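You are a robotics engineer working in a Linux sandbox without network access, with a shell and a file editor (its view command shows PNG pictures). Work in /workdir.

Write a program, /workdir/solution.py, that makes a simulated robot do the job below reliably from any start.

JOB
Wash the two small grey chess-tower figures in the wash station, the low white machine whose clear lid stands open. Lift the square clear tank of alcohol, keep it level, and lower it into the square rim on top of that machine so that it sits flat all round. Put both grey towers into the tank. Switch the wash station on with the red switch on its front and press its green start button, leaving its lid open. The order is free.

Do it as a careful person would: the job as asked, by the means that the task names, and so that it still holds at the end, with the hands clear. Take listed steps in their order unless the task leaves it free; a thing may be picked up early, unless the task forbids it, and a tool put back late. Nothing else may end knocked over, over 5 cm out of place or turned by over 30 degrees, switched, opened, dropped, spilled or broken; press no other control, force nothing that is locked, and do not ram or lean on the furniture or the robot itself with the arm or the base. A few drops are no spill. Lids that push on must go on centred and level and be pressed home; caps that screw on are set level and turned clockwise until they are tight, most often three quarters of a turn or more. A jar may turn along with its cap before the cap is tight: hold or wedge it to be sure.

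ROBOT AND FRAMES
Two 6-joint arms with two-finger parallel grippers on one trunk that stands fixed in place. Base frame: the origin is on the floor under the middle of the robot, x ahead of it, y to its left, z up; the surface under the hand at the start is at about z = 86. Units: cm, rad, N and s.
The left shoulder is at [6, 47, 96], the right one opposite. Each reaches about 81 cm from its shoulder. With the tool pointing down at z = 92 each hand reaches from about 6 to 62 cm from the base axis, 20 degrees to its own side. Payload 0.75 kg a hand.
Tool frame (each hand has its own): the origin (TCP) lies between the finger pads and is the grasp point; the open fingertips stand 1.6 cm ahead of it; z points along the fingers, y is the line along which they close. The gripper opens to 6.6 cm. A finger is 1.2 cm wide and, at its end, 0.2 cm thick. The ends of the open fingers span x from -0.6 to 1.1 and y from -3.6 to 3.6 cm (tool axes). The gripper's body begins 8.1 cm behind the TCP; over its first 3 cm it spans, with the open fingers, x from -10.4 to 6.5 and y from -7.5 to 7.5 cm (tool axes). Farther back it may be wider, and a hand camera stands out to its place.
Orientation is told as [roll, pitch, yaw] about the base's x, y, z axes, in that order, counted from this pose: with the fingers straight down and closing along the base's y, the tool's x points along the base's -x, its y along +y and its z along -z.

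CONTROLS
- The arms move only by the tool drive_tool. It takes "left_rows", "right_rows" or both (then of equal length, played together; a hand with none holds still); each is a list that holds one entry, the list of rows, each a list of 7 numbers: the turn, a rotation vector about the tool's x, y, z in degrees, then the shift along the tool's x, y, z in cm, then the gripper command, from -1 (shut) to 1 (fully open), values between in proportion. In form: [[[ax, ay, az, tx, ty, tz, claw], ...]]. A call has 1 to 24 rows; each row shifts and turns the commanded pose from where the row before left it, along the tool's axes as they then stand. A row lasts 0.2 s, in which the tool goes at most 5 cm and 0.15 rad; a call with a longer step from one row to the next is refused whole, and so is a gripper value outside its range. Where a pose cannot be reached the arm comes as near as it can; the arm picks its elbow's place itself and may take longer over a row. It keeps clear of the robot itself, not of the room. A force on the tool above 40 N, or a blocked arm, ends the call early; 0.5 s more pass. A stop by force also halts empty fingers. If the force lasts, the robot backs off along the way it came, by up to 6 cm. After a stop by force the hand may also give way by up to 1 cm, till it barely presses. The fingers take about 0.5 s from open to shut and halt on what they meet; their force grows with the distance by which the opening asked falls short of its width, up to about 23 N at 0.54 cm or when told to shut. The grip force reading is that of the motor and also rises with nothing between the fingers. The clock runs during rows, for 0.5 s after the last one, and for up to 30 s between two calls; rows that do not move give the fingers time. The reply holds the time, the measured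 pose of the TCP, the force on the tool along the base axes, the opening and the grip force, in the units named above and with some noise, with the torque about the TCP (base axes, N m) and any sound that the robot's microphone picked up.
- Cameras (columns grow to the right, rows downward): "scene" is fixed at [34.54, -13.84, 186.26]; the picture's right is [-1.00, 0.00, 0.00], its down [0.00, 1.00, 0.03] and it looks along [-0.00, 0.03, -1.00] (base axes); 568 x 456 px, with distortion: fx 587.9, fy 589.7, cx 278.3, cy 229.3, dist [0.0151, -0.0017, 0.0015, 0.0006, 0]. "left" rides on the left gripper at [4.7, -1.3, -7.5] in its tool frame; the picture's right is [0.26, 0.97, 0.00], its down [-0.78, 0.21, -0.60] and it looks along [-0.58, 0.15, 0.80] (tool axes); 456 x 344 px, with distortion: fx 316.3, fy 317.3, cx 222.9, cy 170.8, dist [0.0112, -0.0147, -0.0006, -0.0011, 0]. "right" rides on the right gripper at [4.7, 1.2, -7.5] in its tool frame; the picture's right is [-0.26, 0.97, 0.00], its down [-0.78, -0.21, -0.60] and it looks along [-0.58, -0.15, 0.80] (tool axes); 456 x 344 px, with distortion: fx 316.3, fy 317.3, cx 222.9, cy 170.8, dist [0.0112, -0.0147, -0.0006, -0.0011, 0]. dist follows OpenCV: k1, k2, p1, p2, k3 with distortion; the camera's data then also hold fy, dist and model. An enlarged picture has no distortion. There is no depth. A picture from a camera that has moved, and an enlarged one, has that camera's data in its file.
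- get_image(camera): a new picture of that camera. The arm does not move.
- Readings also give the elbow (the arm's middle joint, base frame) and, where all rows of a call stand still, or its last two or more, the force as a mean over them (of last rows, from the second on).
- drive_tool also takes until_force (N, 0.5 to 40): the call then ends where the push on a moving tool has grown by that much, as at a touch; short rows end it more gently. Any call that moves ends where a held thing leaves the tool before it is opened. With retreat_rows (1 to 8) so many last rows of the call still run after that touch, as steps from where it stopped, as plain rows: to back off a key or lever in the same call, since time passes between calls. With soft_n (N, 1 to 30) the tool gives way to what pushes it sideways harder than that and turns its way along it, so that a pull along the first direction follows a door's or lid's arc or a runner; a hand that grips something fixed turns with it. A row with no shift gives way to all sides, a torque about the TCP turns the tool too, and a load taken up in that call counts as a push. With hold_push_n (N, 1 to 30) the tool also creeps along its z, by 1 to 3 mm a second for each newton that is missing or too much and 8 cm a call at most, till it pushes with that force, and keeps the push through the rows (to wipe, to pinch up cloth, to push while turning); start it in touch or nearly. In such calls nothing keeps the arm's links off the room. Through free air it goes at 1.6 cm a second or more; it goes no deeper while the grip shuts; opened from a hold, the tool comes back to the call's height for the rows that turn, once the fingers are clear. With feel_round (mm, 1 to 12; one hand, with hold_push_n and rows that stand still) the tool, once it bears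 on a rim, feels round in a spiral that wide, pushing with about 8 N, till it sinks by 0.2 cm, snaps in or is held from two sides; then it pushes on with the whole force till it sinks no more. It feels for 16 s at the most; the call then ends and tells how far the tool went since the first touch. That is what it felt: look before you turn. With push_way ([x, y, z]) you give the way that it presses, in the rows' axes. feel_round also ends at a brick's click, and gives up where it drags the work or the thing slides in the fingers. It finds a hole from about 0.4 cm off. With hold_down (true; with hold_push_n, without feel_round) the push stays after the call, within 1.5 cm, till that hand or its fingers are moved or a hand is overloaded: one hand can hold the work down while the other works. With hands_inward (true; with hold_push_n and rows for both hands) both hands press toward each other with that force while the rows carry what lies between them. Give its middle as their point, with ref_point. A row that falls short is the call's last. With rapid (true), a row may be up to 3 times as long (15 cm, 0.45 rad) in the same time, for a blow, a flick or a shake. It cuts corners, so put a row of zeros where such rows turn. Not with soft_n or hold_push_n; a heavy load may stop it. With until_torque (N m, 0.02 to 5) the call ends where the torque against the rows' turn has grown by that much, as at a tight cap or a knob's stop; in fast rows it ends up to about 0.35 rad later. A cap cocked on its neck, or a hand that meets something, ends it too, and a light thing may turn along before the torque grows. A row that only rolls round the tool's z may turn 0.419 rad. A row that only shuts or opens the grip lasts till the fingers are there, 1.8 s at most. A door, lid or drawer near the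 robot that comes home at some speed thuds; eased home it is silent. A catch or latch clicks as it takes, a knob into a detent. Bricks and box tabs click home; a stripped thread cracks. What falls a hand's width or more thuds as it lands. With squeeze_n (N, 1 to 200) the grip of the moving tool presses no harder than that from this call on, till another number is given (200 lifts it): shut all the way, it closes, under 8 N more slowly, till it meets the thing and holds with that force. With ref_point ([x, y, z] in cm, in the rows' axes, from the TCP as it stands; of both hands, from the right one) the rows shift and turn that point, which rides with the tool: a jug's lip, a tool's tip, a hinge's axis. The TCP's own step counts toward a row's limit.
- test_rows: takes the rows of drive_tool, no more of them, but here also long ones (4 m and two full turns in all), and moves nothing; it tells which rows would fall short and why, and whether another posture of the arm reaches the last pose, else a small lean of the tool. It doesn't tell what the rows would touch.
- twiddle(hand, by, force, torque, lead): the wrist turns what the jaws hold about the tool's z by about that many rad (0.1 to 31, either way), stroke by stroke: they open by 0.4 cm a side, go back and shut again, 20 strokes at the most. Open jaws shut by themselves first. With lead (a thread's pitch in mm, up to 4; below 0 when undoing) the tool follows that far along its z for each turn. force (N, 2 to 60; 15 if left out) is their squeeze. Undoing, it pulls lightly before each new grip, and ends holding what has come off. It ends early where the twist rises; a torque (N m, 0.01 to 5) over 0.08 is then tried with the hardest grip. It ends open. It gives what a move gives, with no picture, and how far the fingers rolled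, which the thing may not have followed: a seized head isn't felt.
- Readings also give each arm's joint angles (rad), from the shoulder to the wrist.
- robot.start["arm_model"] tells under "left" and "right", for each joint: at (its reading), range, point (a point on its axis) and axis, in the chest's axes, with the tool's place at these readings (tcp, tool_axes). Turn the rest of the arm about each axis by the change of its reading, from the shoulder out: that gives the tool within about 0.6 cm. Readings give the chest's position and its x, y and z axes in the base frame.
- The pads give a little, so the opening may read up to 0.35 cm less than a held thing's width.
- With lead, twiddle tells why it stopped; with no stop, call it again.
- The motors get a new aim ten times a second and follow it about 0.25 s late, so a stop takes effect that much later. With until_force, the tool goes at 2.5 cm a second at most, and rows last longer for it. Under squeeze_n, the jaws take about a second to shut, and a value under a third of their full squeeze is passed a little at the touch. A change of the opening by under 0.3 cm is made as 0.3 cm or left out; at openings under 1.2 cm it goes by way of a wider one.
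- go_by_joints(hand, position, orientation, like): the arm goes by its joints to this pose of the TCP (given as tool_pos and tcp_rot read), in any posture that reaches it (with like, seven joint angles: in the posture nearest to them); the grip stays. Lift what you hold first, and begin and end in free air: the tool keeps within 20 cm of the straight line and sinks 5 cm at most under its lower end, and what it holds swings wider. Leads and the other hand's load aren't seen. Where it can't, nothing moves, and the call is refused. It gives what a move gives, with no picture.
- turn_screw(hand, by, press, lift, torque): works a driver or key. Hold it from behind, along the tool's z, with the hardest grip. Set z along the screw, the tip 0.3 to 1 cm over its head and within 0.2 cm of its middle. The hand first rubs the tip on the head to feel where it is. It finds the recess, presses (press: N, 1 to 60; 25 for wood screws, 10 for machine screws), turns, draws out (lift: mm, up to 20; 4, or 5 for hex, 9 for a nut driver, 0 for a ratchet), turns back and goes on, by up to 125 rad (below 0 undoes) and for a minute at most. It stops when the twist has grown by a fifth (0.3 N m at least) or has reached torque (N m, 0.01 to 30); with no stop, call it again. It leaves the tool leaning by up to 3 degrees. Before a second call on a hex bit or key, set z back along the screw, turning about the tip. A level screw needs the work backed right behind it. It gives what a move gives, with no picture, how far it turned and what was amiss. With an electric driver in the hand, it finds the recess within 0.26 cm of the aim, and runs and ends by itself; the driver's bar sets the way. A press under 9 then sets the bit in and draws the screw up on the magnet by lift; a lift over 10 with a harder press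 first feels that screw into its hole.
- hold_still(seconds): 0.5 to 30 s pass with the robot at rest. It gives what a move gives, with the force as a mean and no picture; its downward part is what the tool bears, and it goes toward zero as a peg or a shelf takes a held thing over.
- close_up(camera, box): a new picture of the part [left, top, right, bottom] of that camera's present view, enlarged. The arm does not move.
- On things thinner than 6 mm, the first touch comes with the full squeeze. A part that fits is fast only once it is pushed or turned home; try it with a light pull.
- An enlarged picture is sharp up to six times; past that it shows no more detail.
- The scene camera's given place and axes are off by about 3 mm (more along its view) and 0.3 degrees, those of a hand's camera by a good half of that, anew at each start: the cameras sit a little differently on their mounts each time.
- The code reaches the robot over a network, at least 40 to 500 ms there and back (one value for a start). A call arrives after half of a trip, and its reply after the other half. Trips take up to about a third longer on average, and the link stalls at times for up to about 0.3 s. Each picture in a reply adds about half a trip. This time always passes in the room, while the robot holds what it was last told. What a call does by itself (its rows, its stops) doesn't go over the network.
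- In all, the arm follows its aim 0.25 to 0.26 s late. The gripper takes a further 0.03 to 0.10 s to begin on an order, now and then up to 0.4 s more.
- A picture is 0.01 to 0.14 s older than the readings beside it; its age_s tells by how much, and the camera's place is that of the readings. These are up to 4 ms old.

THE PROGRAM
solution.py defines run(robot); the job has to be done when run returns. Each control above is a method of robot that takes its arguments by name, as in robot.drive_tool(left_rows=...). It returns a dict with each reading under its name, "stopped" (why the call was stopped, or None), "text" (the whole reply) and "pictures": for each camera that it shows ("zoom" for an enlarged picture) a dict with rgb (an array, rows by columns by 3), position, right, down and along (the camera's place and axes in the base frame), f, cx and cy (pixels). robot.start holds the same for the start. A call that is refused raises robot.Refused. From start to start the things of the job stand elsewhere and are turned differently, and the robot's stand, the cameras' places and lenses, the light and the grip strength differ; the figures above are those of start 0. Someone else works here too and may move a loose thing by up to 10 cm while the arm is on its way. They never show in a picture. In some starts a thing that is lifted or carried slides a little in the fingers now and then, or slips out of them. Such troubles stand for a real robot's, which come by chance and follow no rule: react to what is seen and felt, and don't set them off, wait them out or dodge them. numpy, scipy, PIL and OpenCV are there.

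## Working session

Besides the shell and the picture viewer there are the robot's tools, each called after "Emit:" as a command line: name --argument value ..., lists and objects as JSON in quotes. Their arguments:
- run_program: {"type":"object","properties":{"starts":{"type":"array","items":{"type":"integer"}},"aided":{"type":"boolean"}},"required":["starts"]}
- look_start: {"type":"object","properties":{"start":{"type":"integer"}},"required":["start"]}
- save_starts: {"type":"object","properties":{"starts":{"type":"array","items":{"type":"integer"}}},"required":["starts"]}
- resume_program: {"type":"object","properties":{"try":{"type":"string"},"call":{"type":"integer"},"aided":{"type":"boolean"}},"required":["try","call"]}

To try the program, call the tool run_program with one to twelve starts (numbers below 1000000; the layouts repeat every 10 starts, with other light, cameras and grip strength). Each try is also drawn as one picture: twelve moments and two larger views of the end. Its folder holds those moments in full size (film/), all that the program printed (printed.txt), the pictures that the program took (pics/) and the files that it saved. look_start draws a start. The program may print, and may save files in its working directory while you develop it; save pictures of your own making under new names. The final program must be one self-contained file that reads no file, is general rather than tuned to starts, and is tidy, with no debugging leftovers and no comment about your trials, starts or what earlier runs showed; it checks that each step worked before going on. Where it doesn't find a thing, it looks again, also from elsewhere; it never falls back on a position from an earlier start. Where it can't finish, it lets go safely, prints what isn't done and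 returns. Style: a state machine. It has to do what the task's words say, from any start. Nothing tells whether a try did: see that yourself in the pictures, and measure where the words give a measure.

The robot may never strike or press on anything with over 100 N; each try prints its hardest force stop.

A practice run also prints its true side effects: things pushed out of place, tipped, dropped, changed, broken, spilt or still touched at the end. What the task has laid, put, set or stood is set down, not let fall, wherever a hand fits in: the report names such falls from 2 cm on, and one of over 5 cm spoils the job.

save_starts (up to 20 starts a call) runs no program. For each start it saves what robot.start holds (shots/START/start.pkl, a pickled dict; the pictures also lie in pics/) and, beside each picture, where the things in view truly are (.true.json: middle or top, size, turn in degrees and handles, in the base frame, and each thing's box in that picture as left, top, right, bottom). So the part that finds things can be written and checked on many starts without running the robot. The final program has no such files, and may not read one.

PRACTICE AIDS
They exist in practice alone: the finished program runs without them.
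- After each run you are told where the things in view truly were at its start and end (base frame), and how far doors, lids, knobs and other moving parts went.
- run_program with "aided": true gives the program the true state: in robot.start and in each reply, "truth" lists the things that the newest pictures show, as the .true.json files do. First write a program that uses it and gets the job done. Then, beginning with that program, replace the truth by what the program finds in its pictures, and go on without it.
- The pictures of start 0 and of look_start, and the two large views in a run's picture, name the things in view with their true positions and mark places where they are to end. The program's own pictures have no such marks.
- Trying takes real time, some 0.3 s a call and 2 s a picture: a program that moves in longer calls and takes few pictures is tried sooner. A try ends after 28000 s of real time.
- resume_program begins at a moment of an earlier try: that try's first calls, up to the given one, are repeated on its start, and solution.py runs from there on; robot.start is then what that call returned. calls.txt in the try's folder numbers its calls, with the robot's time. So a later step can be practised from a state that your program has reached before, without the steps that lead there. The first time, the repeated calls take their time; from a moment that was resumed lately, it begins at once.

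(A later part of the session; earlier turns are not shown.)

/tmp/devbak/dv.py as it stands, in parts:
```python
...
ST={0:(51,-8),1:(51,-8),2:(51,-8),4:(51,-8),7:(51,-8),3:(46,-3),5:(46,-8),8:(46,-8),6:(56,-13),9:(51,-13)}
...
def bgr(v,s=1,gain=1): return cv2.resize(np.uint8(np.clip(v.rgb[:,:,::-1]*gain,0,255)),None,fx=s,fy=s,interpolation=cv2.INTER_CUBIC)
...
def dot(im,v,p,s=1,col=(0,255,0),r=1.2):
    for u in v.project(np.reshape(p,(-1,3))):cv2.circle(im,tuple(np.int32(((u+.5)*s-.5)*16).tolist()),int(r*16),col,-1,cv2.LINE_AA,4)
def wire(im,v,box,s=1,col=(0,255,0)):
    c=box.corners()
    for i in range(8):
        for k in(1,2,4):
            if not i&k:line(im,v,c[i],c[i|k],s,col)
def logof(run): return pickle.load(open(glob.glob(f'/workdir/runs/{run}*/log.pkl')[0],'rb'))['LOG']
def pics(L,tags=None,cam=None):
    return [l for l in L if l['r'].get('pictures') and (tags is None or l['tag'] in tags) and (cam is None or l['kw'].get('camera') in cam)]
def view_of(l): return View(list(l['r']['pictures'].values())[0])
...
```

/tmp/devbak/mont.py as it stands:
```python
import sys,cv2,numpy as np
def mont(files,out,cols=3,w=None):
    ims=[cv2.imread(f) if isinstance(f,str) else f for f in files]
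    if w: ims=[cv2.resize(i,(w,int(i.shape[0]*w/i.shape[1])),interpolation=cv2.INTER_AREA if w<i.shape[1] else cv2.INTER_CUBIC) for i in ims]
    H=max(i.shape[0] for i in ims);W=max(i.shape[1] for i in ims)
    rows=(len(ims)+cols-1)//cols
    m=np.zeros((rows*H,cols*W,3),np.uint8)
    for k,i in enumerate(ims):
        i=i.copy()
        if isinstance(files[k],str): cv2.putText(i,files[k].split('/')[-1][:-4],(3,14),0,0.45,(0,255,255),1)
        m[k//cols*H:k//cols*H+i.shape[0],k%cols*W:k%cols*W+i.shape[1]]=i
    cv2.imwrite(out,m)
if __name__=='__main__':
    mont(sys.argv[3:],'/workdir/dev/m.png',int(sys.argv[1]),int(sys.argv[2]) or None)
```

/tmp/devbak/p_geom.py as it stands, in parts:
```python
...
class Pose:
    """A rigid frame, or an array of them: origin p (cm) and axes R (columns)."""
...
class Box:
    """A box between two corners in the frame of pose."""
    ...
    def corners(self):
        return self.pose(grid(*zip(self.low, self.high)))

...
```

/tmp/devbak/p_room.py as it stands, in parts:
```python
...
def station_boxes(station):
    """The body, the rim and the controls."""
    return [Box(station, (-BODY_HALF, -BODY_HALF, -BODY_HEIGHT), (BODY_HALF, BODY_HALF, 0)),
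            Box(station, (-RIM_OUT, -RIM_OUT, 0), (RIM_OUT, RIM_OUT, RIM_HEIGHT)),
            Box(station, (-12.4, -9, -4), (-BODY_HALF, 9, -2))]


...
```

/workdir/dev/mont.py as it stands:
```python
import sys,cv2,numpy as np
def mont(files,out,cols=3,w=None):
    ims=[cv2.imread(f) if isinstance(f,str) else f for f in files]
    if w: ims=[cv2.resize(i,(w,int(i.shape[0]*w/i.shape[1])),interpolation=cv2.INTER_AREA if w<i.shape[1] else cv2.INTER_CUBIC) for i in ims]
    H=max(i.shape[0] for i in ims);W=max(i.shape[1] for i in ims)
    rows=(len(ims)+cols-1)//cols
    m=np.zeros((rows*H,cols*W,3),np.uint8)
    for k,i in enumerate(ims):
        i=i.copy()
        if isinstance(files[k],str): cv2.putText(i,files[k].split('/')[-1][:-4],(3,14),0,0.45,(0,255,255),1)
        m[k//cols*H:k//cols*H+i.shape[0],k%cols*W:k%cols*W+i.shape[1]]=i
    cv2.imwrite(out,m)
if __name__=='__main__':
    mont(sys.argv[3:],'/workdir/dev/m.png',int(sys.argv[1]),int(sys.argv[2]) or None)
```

Emit:
run_program --starts '[148,130,123,101,140,106,153]'

```text
start 148: the program ran to its end; ended at 26 s after 15 calls; force stops 0; side effects: none; picture: runs/029_start148/film.png
truly, at the start (base frame, cm): wash tank middle [42.0, -29.0, 91.0], turned 180.0 degrees; wash station tank seat top [46.0, -8.0, 92.0], turned -90.0 degrees; sticky tower figure middle [28.2, 15.0, 88.6], turned 74.0 degrees; washed tower figure middle [56.3, 11.5, 88.6], turned 119.0 degrees; wash station power switch middle [34.4, 0.4, 89.1], slid to 0.0 (shut 0.0, open 1.4); wash station start button middle [34.8, -15.9, 89.1], slid to -0.0 (shut 0.0, open 0.3); uv chamber start button middle [34.1, 21.6, 89.1], slid to -0.0 (shut 0.0, open 0.3); uv chamber lid middle [44.9, 30.0, 101.7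], turned to -0.0 degrees (shut 0.0, open 92.0); wash station middle [46.0, -8.0, 89.6], turned -90.0 degrees; resin printer power switch middle [34.1, -42.1, 89.1], slid to 0.0 (shut 0.0, open 1.4); resin printer lid middle [45.9, -50.5, 108.3], turned to -0.0 degrees (shut 0.0, open 92.0); uv chamber middle [45.0, 30.0, 96.0], turned -90.0 degrees; wash station lid middle [63.8, -8.0, 102.9], turned to 92.0 degrees (shut 0.0, open 92.0); uv chamber power switch middle [33.7, 38.9, 89.1], slid to 0.0 (shut 0.0, open 1.4); resin printer middle [46.0, -55.0, 101.0], turned -90.0 degrees
truly, at the end (base frame, cm): wash tank middle [42.0, -29.0, 91.0], turned 180.0 degrees; wash station tank seat top [46.0, -8.0, 92.0], turned -90.0 degrees; sticky tower figure middle [28.2, 15.0, 88.6], turned 74.0 degrees; washed tower figure middle [56.3, 11.5, 88.6], turned 119.0 degrees; wash station power switch middle [34.4, 0.4, 89.1], slid to 0.0 (shut 0.0, open 1.4); wash station start button middle [34.8, -15.9, 89.1], slid to -0.0 (shut 0.0, open 0.3); resin printer power switch middle [34.1, -42.1, 89.1], slid to 0.0 (shut 0.0, open 1.4); uv chamber lid middle [44.9, 30.0, 101.7], turned to -0.0 degrees (shut 0.0, open 92.0); resin printer lid middle [45.9, -50.5, 108.3], turned to -0.0 degrees (shut 0.0, open 92.0); uv chamber start button middle [34.1, 21.6, 89.1], slid to -0.0 (shut 0.0, open 0.3); uv chamber middle [45.0, 30.0, 96.0], turned -90.0 degrees; resin printer middle [46.0, -55.0, 101.0], turned -90.0 degrees; wash station middle [46.0, -8.0, 89.6], turned -90.0 degrees
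truly, parts that move: wash station power switch slides from 0 (shut) to 14 (open) mm: 0 at the start, 0 to 0 on the way, 0 at the end; wash station start button slides from 0 (shut) to 3 (open) mm: -0 at the start, -0 to -0 on the way, -0 at the end; uv chamber start button slides from 0 (shut) to 3 (open) mm: -0 at the start, -0 to -0 on the way, -0 at the end; uv chamber lid turns from 0 (shut) to 92 (open) degrees: -0 at the start, -0 to -0 on the way, -0 at the end; resin printer power switch slides from 0 (shut) to 14 (open) mm: 0 at the start, 0 to 0 on the way, 0 at the end; resin printer lid turns from 0 (shut) to 92 (open) degrees: -0 at the start, -0 to -0 on the way, -0 at the end; wash station lid turns from 0 (shut) to 92 (open) degrees: 92 at the start, 92 to 92 on the way, 92 at the end; uv chamber power switch slides from 0 (shut) to 14 (open) mm: 0 at the start, 0 to 0 on the way, 0 at the end
t 25.5 calls 15 pics 7 cpu 3

start 130: the program ran to its end; ended at 26 s after 15 calls; force stops 0; side effects: none; picture: runs/029_start130/film.png
truly, at the start (base frame, cm): wash tank middle [47.0, -29.0, 91.0], turned -180.0 degrees; wash station tank seat top [51.0, -8.0, 92.0], turned -90.0 degrees; sticky tower figure middle [32.7, 16.0, 88.6], turned 27.0 degrees; washed tower figure middle [37.3, 6.9, 88.6], turned -24.0 degrees; wash station power switch middle [39.4, 0.4, 89.1], slid to 0.0 (shut 0.0, open 1.4); wash station start button middle [39.8, -15.9, 89.1], slid to -0.0 (shut 0.0, open 0.3); uv chamber start button middle [39.1, 21.6, 89.1], slid to -0.0 (shut 0.0, open 0.3); uv chamber lid middle [49.8, 30.0, 101.7], turned to -0.0 degrees (shut 0.0, open 92.0); wash station middle [51.0, -8.0, 89.6], turned -90.0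 degrees; resin printer power switch middle [39.1, -42.1, 89.1], slid to 0.0 (shut 0.0, open 1.4); resin printer lid middle [50.9, -50.5, 108.3], turned to -0.0 degrees (shut 0.0, open 92.0); uv chamber middle [50.0, 30.0, 96.0], turned -90.0 degrees; uv chamber power switch middle [38.6, 38.9, 89.1], slid to 0.0 (shut 0.0, open 1.4); wash station lid middle [68.8, -8.0, 102.9], turned to 92.0 degrees (shut 0.0, open 92.0)
truly, at the end (base frame, cm): wash tank middle [47.0, -29.0, 91.0], turned -180.0 degrees; wash station tank seat top [51.0, -8.0, 92.0], turned -90.0 degrees; sticky tower figure middle [32.7, 16.0, 88.6], turned 27.0 degrees; washed tower figure middle [37.3, 6.9, 88.6], turned -24.0 degrees; wash station power switch middle [39.4, 0.4, 89.1], slid to 0.0 (shut 0.0, open 1.4); wash station start button middle [39.8, -15.9, 89.1], slid to -0.0 (shut 0.0, open 0.3); resin printer power switch middle [39.1, -42.1, 89.1], slid to 0.0 (shut 0.0, open 1.4); uv chamber lid middle [49.8, 30.0, 101.7], turned to -0.0 degrees (shut 0.0, open 92.0); uv chamber start button middle [39.1, 21.6, 89.1], slid to -0.0 (shut 0.0, open 0.3); resin printer lid middle [50.9, -50.5, 108.3], turned to -0.0 degrees (shut 0.0, open 92.0); uv chamber middle [50.0, 30.0, 96.0], turned -90.0 degrees; resin printer middle [51.0, -55.0, 101.0], turned -90.0 degrees
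truly, parts that move: wash station power switch slides from 0 (shut) to 14 (open) mm: 0 at the start, 0 to 0 on the way, 0 at the end; wash station start button slides from 0 (shut) to 3 (open) mm: -0 at the start, -0 to -0 on the way, -0 at the end; uv chamber start button slides from 0 (shut) to 3 (open) mm: -0 at the start, -0 to -0 on the way, -0 at the end; uv chamber lid turns from 0 (shut) to 92 (open) degrees: -0 at the start, -0 to -0 on the way, -0 at the end; resin printer power switch slides from 0 (shut) to 14 (open) mm: 0 at the start, 0 to 0 on the way, 0 at the end; resin printer lid turns from 0 (shut) to 92 (open) degrees: -0 at the start, -0 to -0 on the way, -0 at the end; uv chamber power switch slides from 0 (shut) to 14 (open) mm: 0 at the start, 0 to 0 on the way, 0 at the end; wash station lid turns from 0 (shut) to 92 (open) degrees: 92 at the start, 92 to 92 on the way, 92 at the end
t 25.8 calls 15 pics 7 cpu 3

start 123: the program ran to its end; ended at 24 s after 15 calls; force stops 0; side effects: none; picture: runs/029_start123/film.png
truly, at the start (base frame, cm): wash tank middle [42.0, -24.0, 91.0], turned -180.0 degrees; wash station tank seat top [46.0, -3.0, 92.0], turned -90.0 degrees; sticky tower figure middle [30.2, 4.6, 88.6], turned -42.0 degrees; washed tower figure middle [41.9, 11.9, 88.6], turned 66.0 degrees; wash station power switch middle [34.4, 5.4, 89.1], slid to 0.0 (shut 0.0, open 1.4); wash station start button middle [34.8, -10.9, 89.1], slid to -0.0 (shut 0.0, open 0.3); uv chamber lid middle [44.8, 35.0, 101.7], turned to -0.0 degrees (shut 0.0, open 92.0); uv chamber power switch middle [33.6, 43.9, 89.1], slid to 0.0 (shut 0.0, open 1.4); uv chamber middle [45.0, 35.0, 96.0], turned -90.0 degrees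; wash station middle [46.0, -3.0, 89.6], turned -90.0 degrees; resin printer power switch middle [34.1, -37.1, 89.1], slid to 0.0 (shut 0.0, open 1.4); resin printer lid middle [45.9, -45.5, 108.3], turned to -0.0 degrees (shut 0.0, open 92.0); wash station lid middle [63.8, -3.0, 102.9], turned to 92.0 degrees (shut 0.0, open 92.0); model car body middle [31.0, 80.0, 88.0], turned -90.0 degrees; model car body middle [42.0, 80.0, 88.0], turned -90.0 degrees
truly, at the end (base frame, cm): wash tank middle [42.0, -24.0, 91.0], turned -180.0 degrees; wash station tank seat top [46.0, -3.0, 92.0], turned -90.0 degrees; sticky tower figure middle [30.2, 4.6, 88.6], turned -42.0 degrees; washed tower figure middle [41.9, 11.9, 88.6], turned 66.0 degrees; wash station power switch middle [34.4, 5.4, 89.1], slid to 0.0 (shut 0.0, open 1.4); wash station start button middle [34.8, -10.9, 89.1], slid to -0.0 (shut 0.0, open 0.3); uv chamber lid middle [44.8, 35.0, 101.7], turned to -0.0 degrees (shut 0.0, open 92.0); resin printer power switch middle [34.1, -37.1, 89.1], slid to 0.0 (shut 0.0, open 1.4); uv chamber start button middle [34.1, 26.6, 89.1], slid to -0.0 (shut 0.0, open 0.3); resin printer lid middle [45.9, -45.5, 108.3], turned to -0.0 degrees (shut 0.0, open 92.0); uv chamber middle [45.0, 35.0, 96.0], turned -90.0 degrees; resin printer middle [46.0, -50.0, 101.0], turned -90.0 degrees
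truly, parts that move: wash station power switch slides from 0 (shut) to 14 (open) mm: 0 at the start, 0 to 0 on the way, 0 at the end; wash station start button slides from 0 (shut) to 3 (open) mm: -0 at the start, -0 to -0 on the way, -0 at the end; uv chamber lid turns from 0 (shut) to 92 (open) degrees: -0 at the start, -0 to -0 on the way, -0 at the end; uv chamber power switch slides from 0 (shut) to 14 (open) mm: 0 at the start, 0 to 0 on the way, 0 at the end; resin printer power switch slides from 0 (shut) to 14 (open) mm: 0 at the start, 0 to 0 on the way, 0 at the end; resin printer lid turns from 0 (shut) to 92 (open) degrees: -0 at the start, -0 to -0 on the way, -0 at the end; wash station lid turns from 0 (shut) to 92 (open) degrees: 92 at the start, 92 to 92 on the way, 92 at the end; uv chamber start button slides from 0 (shut) to 3 (open) mm: -0 at the start, -0 to -0 on the way, -0 at the end
t 23.7 calls 15 pics 7 cpu 3

start 101: the program ran to its end; ended at 22 s after 15 calls; force stops 0; side effects: none; picture: runs/029_start101/film.png
truly, at the start (base frame, cm): wash tank middle [47.0, -29.0, 91.0], turned -180.0 degrees; wash station tank seat top [51.0, -8.0, 92.0], turned -90.0 degrees; sticky tower figure middle [34.6, 5.7, 88.6], turned 50.0 degrees; washed tower figure middle [48.7, 15.4, 88.6], turned 1.0 degrees; wash station power switch middle [39.4, 0.4, 89.1], slid to 0.0 (shut 0.0, open 1.4); wash station start button middle [39.8, -15.9, 89.1], slid to -0.0 (shut 0.0, open 0.3); uv chamber start button middle [39.1, 21.6, 89.1], slid to -0.0 (shut 0.0, open 0.3); wash station middle [51.0, -8.0, 89.6], turned -90.0 degrees; uv chamber lid middle [49.8, 30.0, 101.7], turned to -0.0 degrees (shut 0.0, open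 92.0); resin printer power switch middle [39.1, -42.1, 89.1], slid to 0.0 (shut 0.0, open 1.4); resin printer lid middle [50.9, -50.5, 108.3], turned to -0.0 degrees (shut 0.0, open 92.0); uv chamber middle [50.0, 30.0, 96.0], turned -90.0 degrees; wash station lid middle [68.8, -8.0, 102.9], turned to 92.0 degrees (shut 0.0, open 92.0); uv chamber power switch middle [38.6, 38.9, 89.1], slid to 0.0 (shut 0.0, open 1.4)
truly, at the end (base frame, cm): wash tank middle [47.0, -29.0, 91.0], turned -180.0 degrees; wash station tank seat top [51.0, -8.0, 92.0], turned -90.0 degrees; sticky tower figure middle [34.6, 5.7, 88.6], turned 50.0 degrees; washed tower figure middle [48.7, 15.4, 88.6], turned 1.0 degrees; wash station power switch middle [39.4, 0.4, 89.1], slid to 0.0 (shut 0.0, open 1.4); wash station start button middle [39.8, -15.9, 89.1], slid to -0.0 (shut 0.0, open 0.3); resin printer power switch middle [39.1, -42.1, 89.1], slid to 0.0 (shut 0.0, open 1.4); uv chamber lid middle [49.8, 30.0, 101.7], turned to -0.0 degrees (shut 0.0, open 92.0); uv chamber start button middle [39.1, 21.6, 89.1], slid to -0.0 (shut 0.0, open 0.3); resin printer lid middle [50.9, -50.5, 108.3], turned to -0.0 degrees (shut 0.0, open 92.0); uv chamber middle [50.0, 30.0, 96.0], turned -90.0 degrees; resin printer middle [51.0, -55.0, 101.0], turned -90.0 degrees
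truly, parts that move: wash station power switch slides from 0 (shut) to 14 (open) mm: 0 at the start, 0 to 0 on the way, 0 at the end; wash station start button slides from 0 (shut) to 3 (open) mm: -0 at the start, -0 to -0 on the way, -0 at the end; uv chamber start button slides from 0 (shut) to 3 (open) mm: -0 at the start, -0 to -0 on the way, -0 at the end; uv chamber lid turns from 0 (shut) to 92 (open) degrees: -0 at the start, -0 to -0 on the way, -0 at the end; resin printer power switch slides from 0 (shut) to 14 (open) mm: 0 at the start, 0 to 0 on the way, 0 at the end; resin printer lid turns from 0 (shut) to 92 (open) degrees: -0 at the start, -0 to -0 on the way, -0 at the end; wash station lid turns from 0 (shut) to 92 (open) degrees: 92 at the start, 92 to 92 on the way, 92 at the end; uv chamber power switch slides from 0 (shut) to 14 (open) mm: 0 at the start, 0 to 0 on the way, 0 at the end
t 22.2 calls 15 pics 7 cpu 2

start 140: the program ran to its end; ended at 21 s after 15 calls; force stops 0; side effects: none; picture: runs/029_start140/film.png
truly, at the start (base frame, cm): wash tank middle [47.0, -29.0, 91.0], turned -180.0 degrees; wash station tank seat top [51.0, -8.0, 92.0], turned -90.0 degrees; sticky tower figure middle [32.7, 16.0, 88.6], turned 27.0 degrees; washed tower figure middle [37.3, 6.9, 88.6], turned -24.0 degrees; wash station power switch middle [39.4, 0.4, 89.1], slid to 0.0 (shut 0.0, open 1.4); wash station start button middle [39.8, -15.9, 89.1], slid to -0.0 (shut 0.0, open 0.3); uv chamber power switch middle [38.6, 38.9, 89.1], slid to 0.0 (shut 0.0, open 1.4); uv chamber lid middle [49.8, 30.0, 101.7], turned to -0.0 degrees (shut 0.0, open 92.0); wash station middle [51.0, -8.0, 89.6], turned -90.0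 degrees; resin printer power switch middle [39.1, -42.1, 89.1], slid to 0.0 (shut 0.0, open 1.4); uv chamber middle [50.0, 30.0, 96.0], turned -90.0 degrees; resin printer lid middle [50.9, -50.5, 108.3], turned to -0.0 degrees (shut 0.0, open 92.0); wash station lid middle [68.8, -8.0, 102.9], turned to 92.0 degrees (shut 0.0, open 92.0); model car body middle [36.0, 75.0, 88.0], turned -90.0 degrees; model car body middle [47.0, 75.0, 88.0], turned -90.0 degrees
truly, at the end (base frame, cm): wash tank middle [47.0, -29.0, 91.0], turned -180.0 degrees; wash station tank seat top [51.0, -8.0, 92.0], turned -90.0 degrees; sticky tower figure middle [32.7, 16.0, 88.6], turned 27.0 degrees; washed tower figure middle [37.3, 6.9, 88.6], turned -24.0 degrees; wash station power switch middle [39.4, 0.4, 89.1], slid to 0.0 (shut 0.0, open 1.4); wash station start button middle [39.8, -15.9, 89.1], slid to -0.0 (shut 0.0, open 0.3); resin printer power switch middle [39.1, -42.1, 89.1], slid to 0.0 (shut 0.0, open 1.4); uv chamber lid middle [49.8, 30.0, 101.7], turned to -0.0 degrees (shut 0.0, open 92.0); uv chamber start button middle [39.1, 21.6, 89.1], slid to -0.0 (shut 0.0, open 0.3); resin printer lid middle [50.9, -50.5, 108.3], turned to -0.0 degrees (shut 0.0, open 92.0); uv chamber middle [50.0, 30.0, 96.0], turned -90.0 degrees; resin printer middle [51.0, -55.0, 101.0], turned -90.0 degrees
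truly, parts that move: wash station power switch slides from 0 (shut) to 14 (open) mm: 0 at the start, 0 to 0 on the way, 0 at the end; wash station start button slides from 0 (shut) to 3 (open) mm: -0 at the start, -0 to -0 on the way, -0 at the end; uv chamber power switch slides from 0 (shut) to 14 (open) mm: 0 at the start, 0 to 0 on the way, 0 at the end; uv chamber lid turns from 0 (shut) to 92 (open) degrees: -0 at the start, -0 to -0 on the way, -0 at the end; resin printer power switch slides from 0 (shut) to 14 (open) mm: 0 at the start, 0 to 0 on the way, 0 at the end; resin printer lid turns from 0 (shut) to 92 (open) degrees: -0 at the start, -0 to -0 on the way, -0 at the end; wash station lid turns from 0 (shut) to 92 (open) degrees: 92 at the start, 92 to 92 on the way, 92 at the end; uv chamber start button slides from 0 (shut) to 3 (open) mm: -0 at the start, -0 to -0 on the way, -0 at the end
t 20.7 calls 15 pics 7 cpu 3

start 106: the program ran to its end; ended at 29 s after 15 calls; force stops 0; side effects: none; picture: runs/029_start106/film.png
truly, at the start (base frame, cm): wash tank middle [52.0, -34.0, 91.0], turned 180.0 degrees; wash station tank seat top [56.0, -13.0, 92.0], turned -90.0 degrees; sticky tower figure middle [42.4, 5.2, 88.6], turned 39.0 degrees; washed tower figure middle [56.3, 3.9, 88.6], turned 32.0 degrees; wash station power switch middle [44.4, -4.6, 89.1], slid to 0.0 (shut 0.0, open 1.4); wash station start button middle [44.8, -20.9, 89.1], slid to -0.0 (shut 0.0, open 0.3); resin printer power switch middle [44.1, -47.1, 89.1], slid to 0.0 (shut 0.0, open 1.4); uv chamber lid middle [54.9, 25.0, 101.7], turned to -0.0 degrees (shut 0.0, open 92.0); resin printer lid middle [55.9, -55.5, 108.3], turned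 to -0.0 degrees (shut 0.0, open 92.0); wash station middle [56.0, -13.0, 89.6], turned -90.0 degrees; model car body middle [41.0, 70.0, 88.0], turned -90.0 degrees; uv chamber middle [55.0, 25.0, 96.0], turned -90.0 degrees; uv chamber start button middle [44.1, 16.6, 89.1], slid to -0.0 (shut 0.0, open 0.3); model car body middle [52.0, 70.0, 88.0], turned -90.0 degrees
truly, at the end (base frame, cm): wash tank middle [52.0, -34.0, 91.0], turned 180.0 degrees; wash station tank seat top [56.0, -13.0, 92.0], turned -90.0 degrees; sticky tower figure middle [42.4, 5.2, 88.6], turned 39.0 degrees; washed tower figure middle [56.3, 3.9, 88.6], turned 32.0 degrees; wash station power switch middle [44.4, -4.6, 89.1], slid to 0.0 (shut 0.0, open 1.4); wash station start button middle [44.8, -20.9, 89.1], slid to -0.0 (shut 0.0, open 0.3); resin printer power switch middle [44.1, -47.1, 89.1], slid to 0.0 (shut 0.0, open 1.4); uv chamber lid middle [54.9, 25.0, 101.7], turned to -0.0 degrees (shut 0.0, open 92.0); uv chamber start button middle [44.1, 16.6, 89.1], slid to -0.0 (shut 0.0, open 0.3); resin printer lid middle [55.9, -55.5, 108.3], turned to -0.0 degrees (shut 0.0, open 92.0); uv chamber middle [55.0, 25.0, 96.0], turned -90.0 degrees
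truly, parts that move: wash station power switch slides from 0 (shut) to 14 (open) mm: 0 at the start, 0 to 0 on the way, 0 at the end; wash station start button slides from 0 (shut) to 3 (open) mm: -0 at the start, -0 to -0 on the way, -0 at the end; resin printer power switch slides from 0 (shut) to 14 (open) mm: 0 at the start, 0 to 0 on the way, 0 at the end; uv chamber lid turns from 0 (shut) to 92 (open) degrees: -0 at the start, -0 to -0 on the way, -0 at the end; resin printer lid turns from 0 (shut) to 92 (open) degrees: -0 at the start, -0 to -0 on the way, -0 at the end; uv chamber start button slides from 0 (shut) to 3 (open) mm: -0 at the start, -0 to -0 on the way, -0 at the end; wash station lid turns from 0 (shut) to 92 (open) degrees: 92 at the start, 92 to 92 on the way, 92 at the end; resin printer print button slides from 0 (shut) to 3 (open) mm: -0 at the start, -0 to -0 on the way, -0 at the end
t 28.8 calls 15 pics 7 cpu 3

start 153: the program ran to its end; ended at 24 s after 15 calls; force stops 0; side effects: none; picture: runs/029_start153/film.png
truly, at the start (base frame, cm): wash tank middle [42.0, -24.0, 91.0], turned 180.0 degrees; wash station tank seat top [46.0, -3.0, 92.0], turned -90.0 degrees; sticky tower figure middle [30.2, 4.6, 88.6], turned -42.0 degrees; washed tower figure middle [41.9, 11.9, 88.6], turned 66.0 degrees; wash station power switch middle [34.4, 5.4, 89.1], slid to 0.0 (shut 0.0, open 1.4); wash station start button middle [34.8, -10.9, 89.1], slid to -0.0 (shut 0.0, open 0.3); uv chamber start button middle [34.1, 26.6, 89.1], slid to -0.0 (shut 0.0, open 0.3); resin printer power switch middle [34.1, -37.1, 89.1], slid to 0.0 (shut 0.0, open 1.4); resin printer lid middle [45.9, -45.5, 108.3],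 turned to -0.0 degrees (shut 0.0, open 92.0); uv chamber lid middle [44.9, 35.0, 101.7], turned to -0.0 degrees (shut 0.0, open 92.0); wash station middle [46.0, -3.0, 89.6], turned -90.0 degrees; uv chamber middle [45.0, 35.0, 96.0], turned -90.0 degrees; wash station lid middle [63.8, -3.0, 102.9], turned to 92.0 degrees (shut 0.0, open 92.0); resin printer middle [46.0, -50.0, 101.0], turned -90.0 degrees
truly, at the end (base frame, cm): wash tank middle [42.0, -24.0, 91.0], turned 180.0 degrees; wash station tank seat top [46.0, -3.0, 92.0], turned -90.0 degrees; sticky tower figure middle [30.2, 4.6, 88.6], turned -42.0 degrees; washed tower figure middle [41.9, 11.9, 88.6], turned 66.0 degrees; wash station power switch middle [34.4, 5.4, 89.1], slid to 0.0 (shut 0.0, open 1.4); wash station start button middle [34.8, -10.9, 89.1], slid to -0.0 (shut 0.0, open 0.3); uv chamber lid middle [44.9, 35.0, 101.7], turned to -0.0 degrees (shut 0.0, open 92.0); resin printer power switch middle [34.1, -37.1, 89.1], slid to 0.0 (shut 0.0, open 1.4); resin printer lid middle [45.9, -45.5, 108.3], turned to -0.0 degrees (shut 0.0, open 92.0); uv chamber start button middle [34.1, 26.6, 89.1], slid to -0.0 (shut 0.0, open 0.3); uv chamber middle [45.0, 35.0, 96.0], turned -90.0 degrees; resin printer middle [46.0, -50.0, 101.0], turned -90.0 degrees
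truly, parts that move: wash station power switch slides from 0 (shut) to 14 (open) mm: 0 at the start, 0 to 0 on the way, 0 at the end; wash station start button slides from 0 (shut) to 3 (open) mm: -0 at the start, -0 to -0 on the way, -0 at the end; uv chamber start button slides from 0 (shut) to 3 (open) mm: -0 at the start, -0 to -0 on the way, -0 at the end; resin printer power switch slides from 0 (shut) to 14 (open) mm: 0 at the start, 0 to 0 on the way, 0 at the end; resin printer lid turns from 0 (shut) to 92 (open) degrees: -0 at the start, -0 to -0 on the way, -0 at the end; uv chamber lid turns from 0 (shut) to 92 (open) degrees: -0 at the start, -0 to -0 on the way, -0 at the end; wash station lid turns from 0 (shut) to 92 (open) degrees: 92 at the start, 92 to 92 on the way, 92 at the end
t 23.5 calls 15 pics 7 cpu 3
```

```bash
cd /workdir/dev; cat > l4.py <<'E'
from dv import *
ims=[]
for i in (148,130,106):
    L=logof(f'029_start{i}');st=Pose([*ST[i%10],92])
    for l in L:
        if 'meta' in l:
            m=l['meta'];v=view_of(l);v.pose=Pose(*m['cam']);v.free=m['free'];S=Pose(*m['station'])
            im=bgr(v,1,1.15)
            left=l['kw']['camera']=='left'
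            c,h,H=((-1,38,-6),(10.2,11),(6.4,20)) if left else ((0,-42.5,-6),(10.6,10.5),(9.4,30))
            wire(im,v,Box(S@Pose(c),(-h[0],-h[1],0),(h[0],h[1],H[0])),1,(0,255,0));wire(im,v,station_boxes(S)[0],1,(255,0,0))
            ims.append(im)
    ims+=[bgr(view_of(l),1,1.3) for l in pics(L) if 'box' in l['kw']][:1]
mont(ims,'m.png',3,560)
E
python l4.py; for i in 148 130 123 101 140 106 153; do grep -E 'fit_station' ../runs/029_start$i/notes.txt | tail -4 | cut -c1-130; echo; done
```

```text
    7 fit_station 0.99/158 at [45.13 -9.11 92.23] moved [-1.08 -0.56  0.23] [-0.3 -0.1 -1.7]
    9 fit_station 1.00/30 at [46.01 -8.64 91.9 ] moved [-0.19 -0.09 -0.1 ] [ 0.   0.1 -0.2]
    12 fit_station 0.96/193 at [46.33 -8.84 91.65] moved [ 0.13 -0.3  -0.35] [-0.4  1.4 -2.3]
    14 fit_station 1.00/19 at [46.5  -8.98 91.95] moved [ 0.29 -0.44 -0.05] [-0.3 -0.2 -0.6]

    7 fit_station 1.00/166 at [50.88 -8.65 93.02] moved [ 0.33 -0.82  1.02] [ 0.4 -2.8 -1.2]
    9 fit_station 1.00/40 at [50.52 -8.06 92.26] moved [-0.02 -0.23  0.26] [-0.3 -0.4 -0.2]
    12 fit_station 1.00/207 at [50.06 -7.16 92.07] moved [-0.48  0.68  0.08] [2.6 2.8 0.1]
    14 fit_station 1.00/18 at [50.44 -7.84 91.85] moved [-0.11 -0.01 -0.15] [-0.1  0.3  0.1]

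    7 fit_station 0.99/158 at [45.76 -3.27 91.57] moved [-0.5  -1.31 -0.43] [-2.3  3.2  1.9]
    9 fit_station 1.00/32 at [46.25 -1.82 91.83] moved [-0.02  0.14 -0.17] [ 0.2 -0.   0.1]
    12 fit_station 1.00/168 at [47.28 -4.83 91.28] moved [ 1.01 -2.88 -0.72] [-2.5 -0.5 -4.6]
    14 fit_station 1.00/20 at [47.12 -2.66 92.12] moved [ 0.86 -0.71  0.12] [-0.5 -0.8 -1.1]

    7 fit_station 0.99/166 at [51.22 -7.27 90.73] moved [-0.27  0.08 -1.27] [ 3.8 -1.4 -2. ]
    9 fit_station 1.00/42 at [51.44 -7.33 91.92] moved [-0.05  0.03 -0.08] [ 0.2 -0.1  0. ]
    12 fit_station 1.00/187 at [50.91 -7.9  92.85] moved [-0.58 -0.55  0.85] [ 1.4 -0.7 -1.2]
    14 fit_station 1.00/18 at [51.23 -7.14 92.16] moved [-0.26  0.21  0.16] [ 0.3 -0.1  0.3]

    7 fit_station 0.91/165 at [51.35 -8.93 92.71] moved [-0.06 -1.03  0.71] [ 0.3 -2.5 -1.2]
    9 fit_station 1.00/43 at [51.56 -7.83 92.14] moved [0.16 0.06 0.14] [ 0.  -0.5  0.2]
    12 fit_station 1.00/200 at [49.67 -7.51 92.22] moved [-1.74  0.39  0.22] [2.5 2.8 0.4]
    14 fit_station 1.00/18 at [51.24 -7.69 92.08] moved [-0.16  0.21  0.08] [0.3 0.1 0.2]

    7 fit_station 0.99/166 at [ 56.13 -13.75  92.34] moved [-0.19 -0.31  0.34] [ 2.5 -4.1 -2.6]
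    9 fit_station 1.00/45 at [ 56.34 -13.49  92.13] moved [ 0.02 -0.05  0.13] [-0.1 -0.4 -0. ]
    12 fit_station 1.00/191 at [ 56.6  -13.52  92.31] moved [ 0.28 -0.08  0.31] [ 4.   2.6 -6.9]
    14 fit_station 1.00/19 at [ 56.57 -13.77  91.99] moved [ 0.24 -0.34 -0.01] [ 0.  -0.  -0.7]

    7 fit_station 0.99/167 at [45.61 -2.8  91.53] moved [ 0.04  0.84 -0.47] [-1.8  3.2  2. ]
    9 fit_station 1.00/36 at [45.3  -3.8  91.88] moved [-0.27 -0.16 -0.12] [-0.1  0.2 -0.2]
    12 fit_station 1.00/171 at [47.07 -5.27 91.31] moved [ 1.5  -1.63 -0.69] [-2.7 -0.3 -4.7]
    14 fit_station 1.00/19 at [46.   -3.96 92.11] moved [ 0.42 -0.32  0.11] [-0.  -0.3 -0.7]
```

View /workdir/dev/m.png

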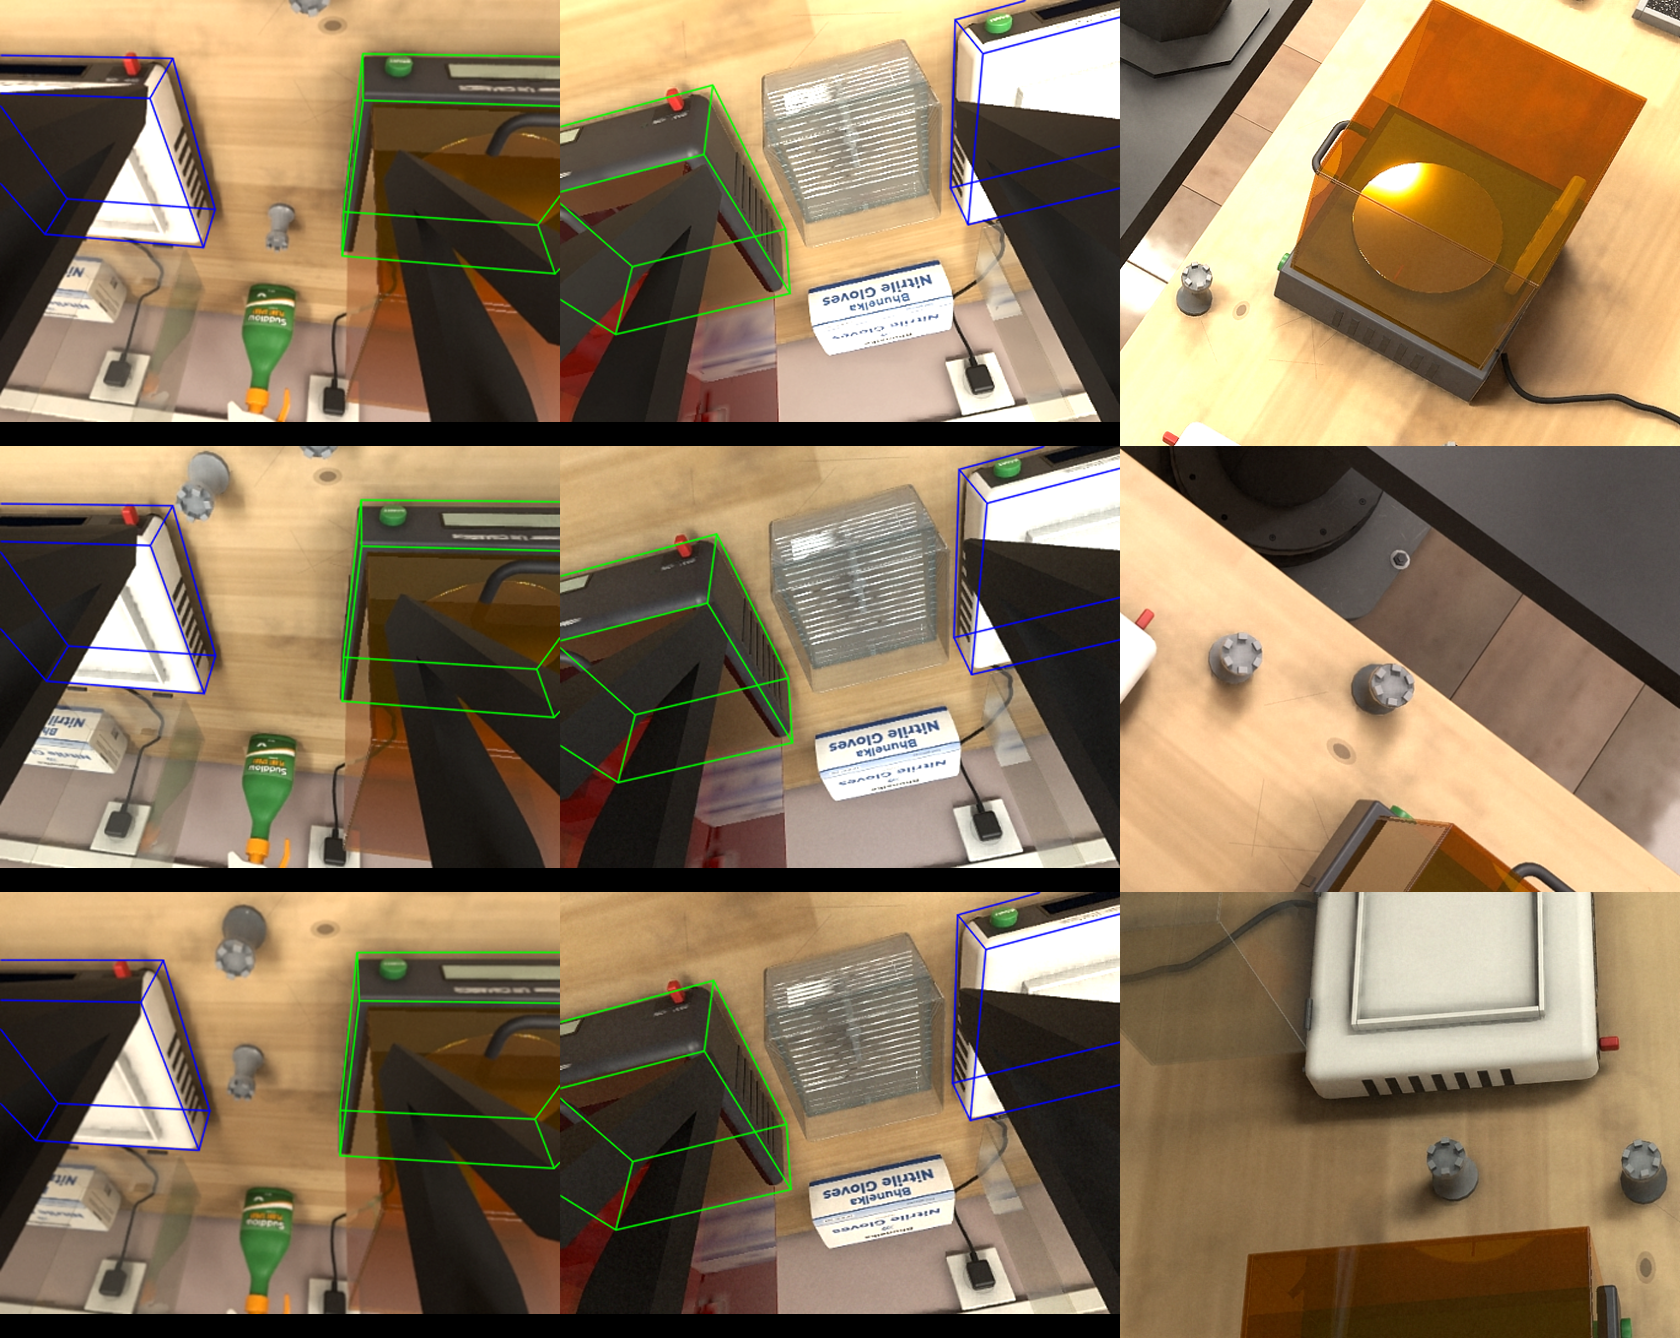

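```bash
cd /workdir/dev; cat > l5.py <<'E'
from dv import *
ims=[]
for i,k in ((148,0),(153,0),(123,1),(140,1)):
    L=logof(f'029_start{i}');S=Pose(*[l for l in L if 'meta' in l][0]['meta']['station'])
    l=[l for l in pics(L) if 'box' in l['kw']][k];v=view_of(l);im=bgr(v,1.4,1.3)
    c,h,H=((-1,38,-6),(10.2,11),(6.2,20)) if k==0 else ((0,-42.5,-6),(10.6,10.5),(9.2,30))
    for b,col in ((Box(S@Pose(c),(-h[0],-h[1],0),(h[0],h[1],H[0])),(0,255,0)),(Box(S@Pose(c),(-h[0]+.6,-h[1]+.6,H[0]),(h[0]-.6,h[1]-.6,H[1])),(255,255,0))):
        dot(im,v,b.corners(),1.4,col,2.5)
    ims.append(im)
mont(ims,'m.png',2,795)
E
python l5.py
```

```text
(no output)
```

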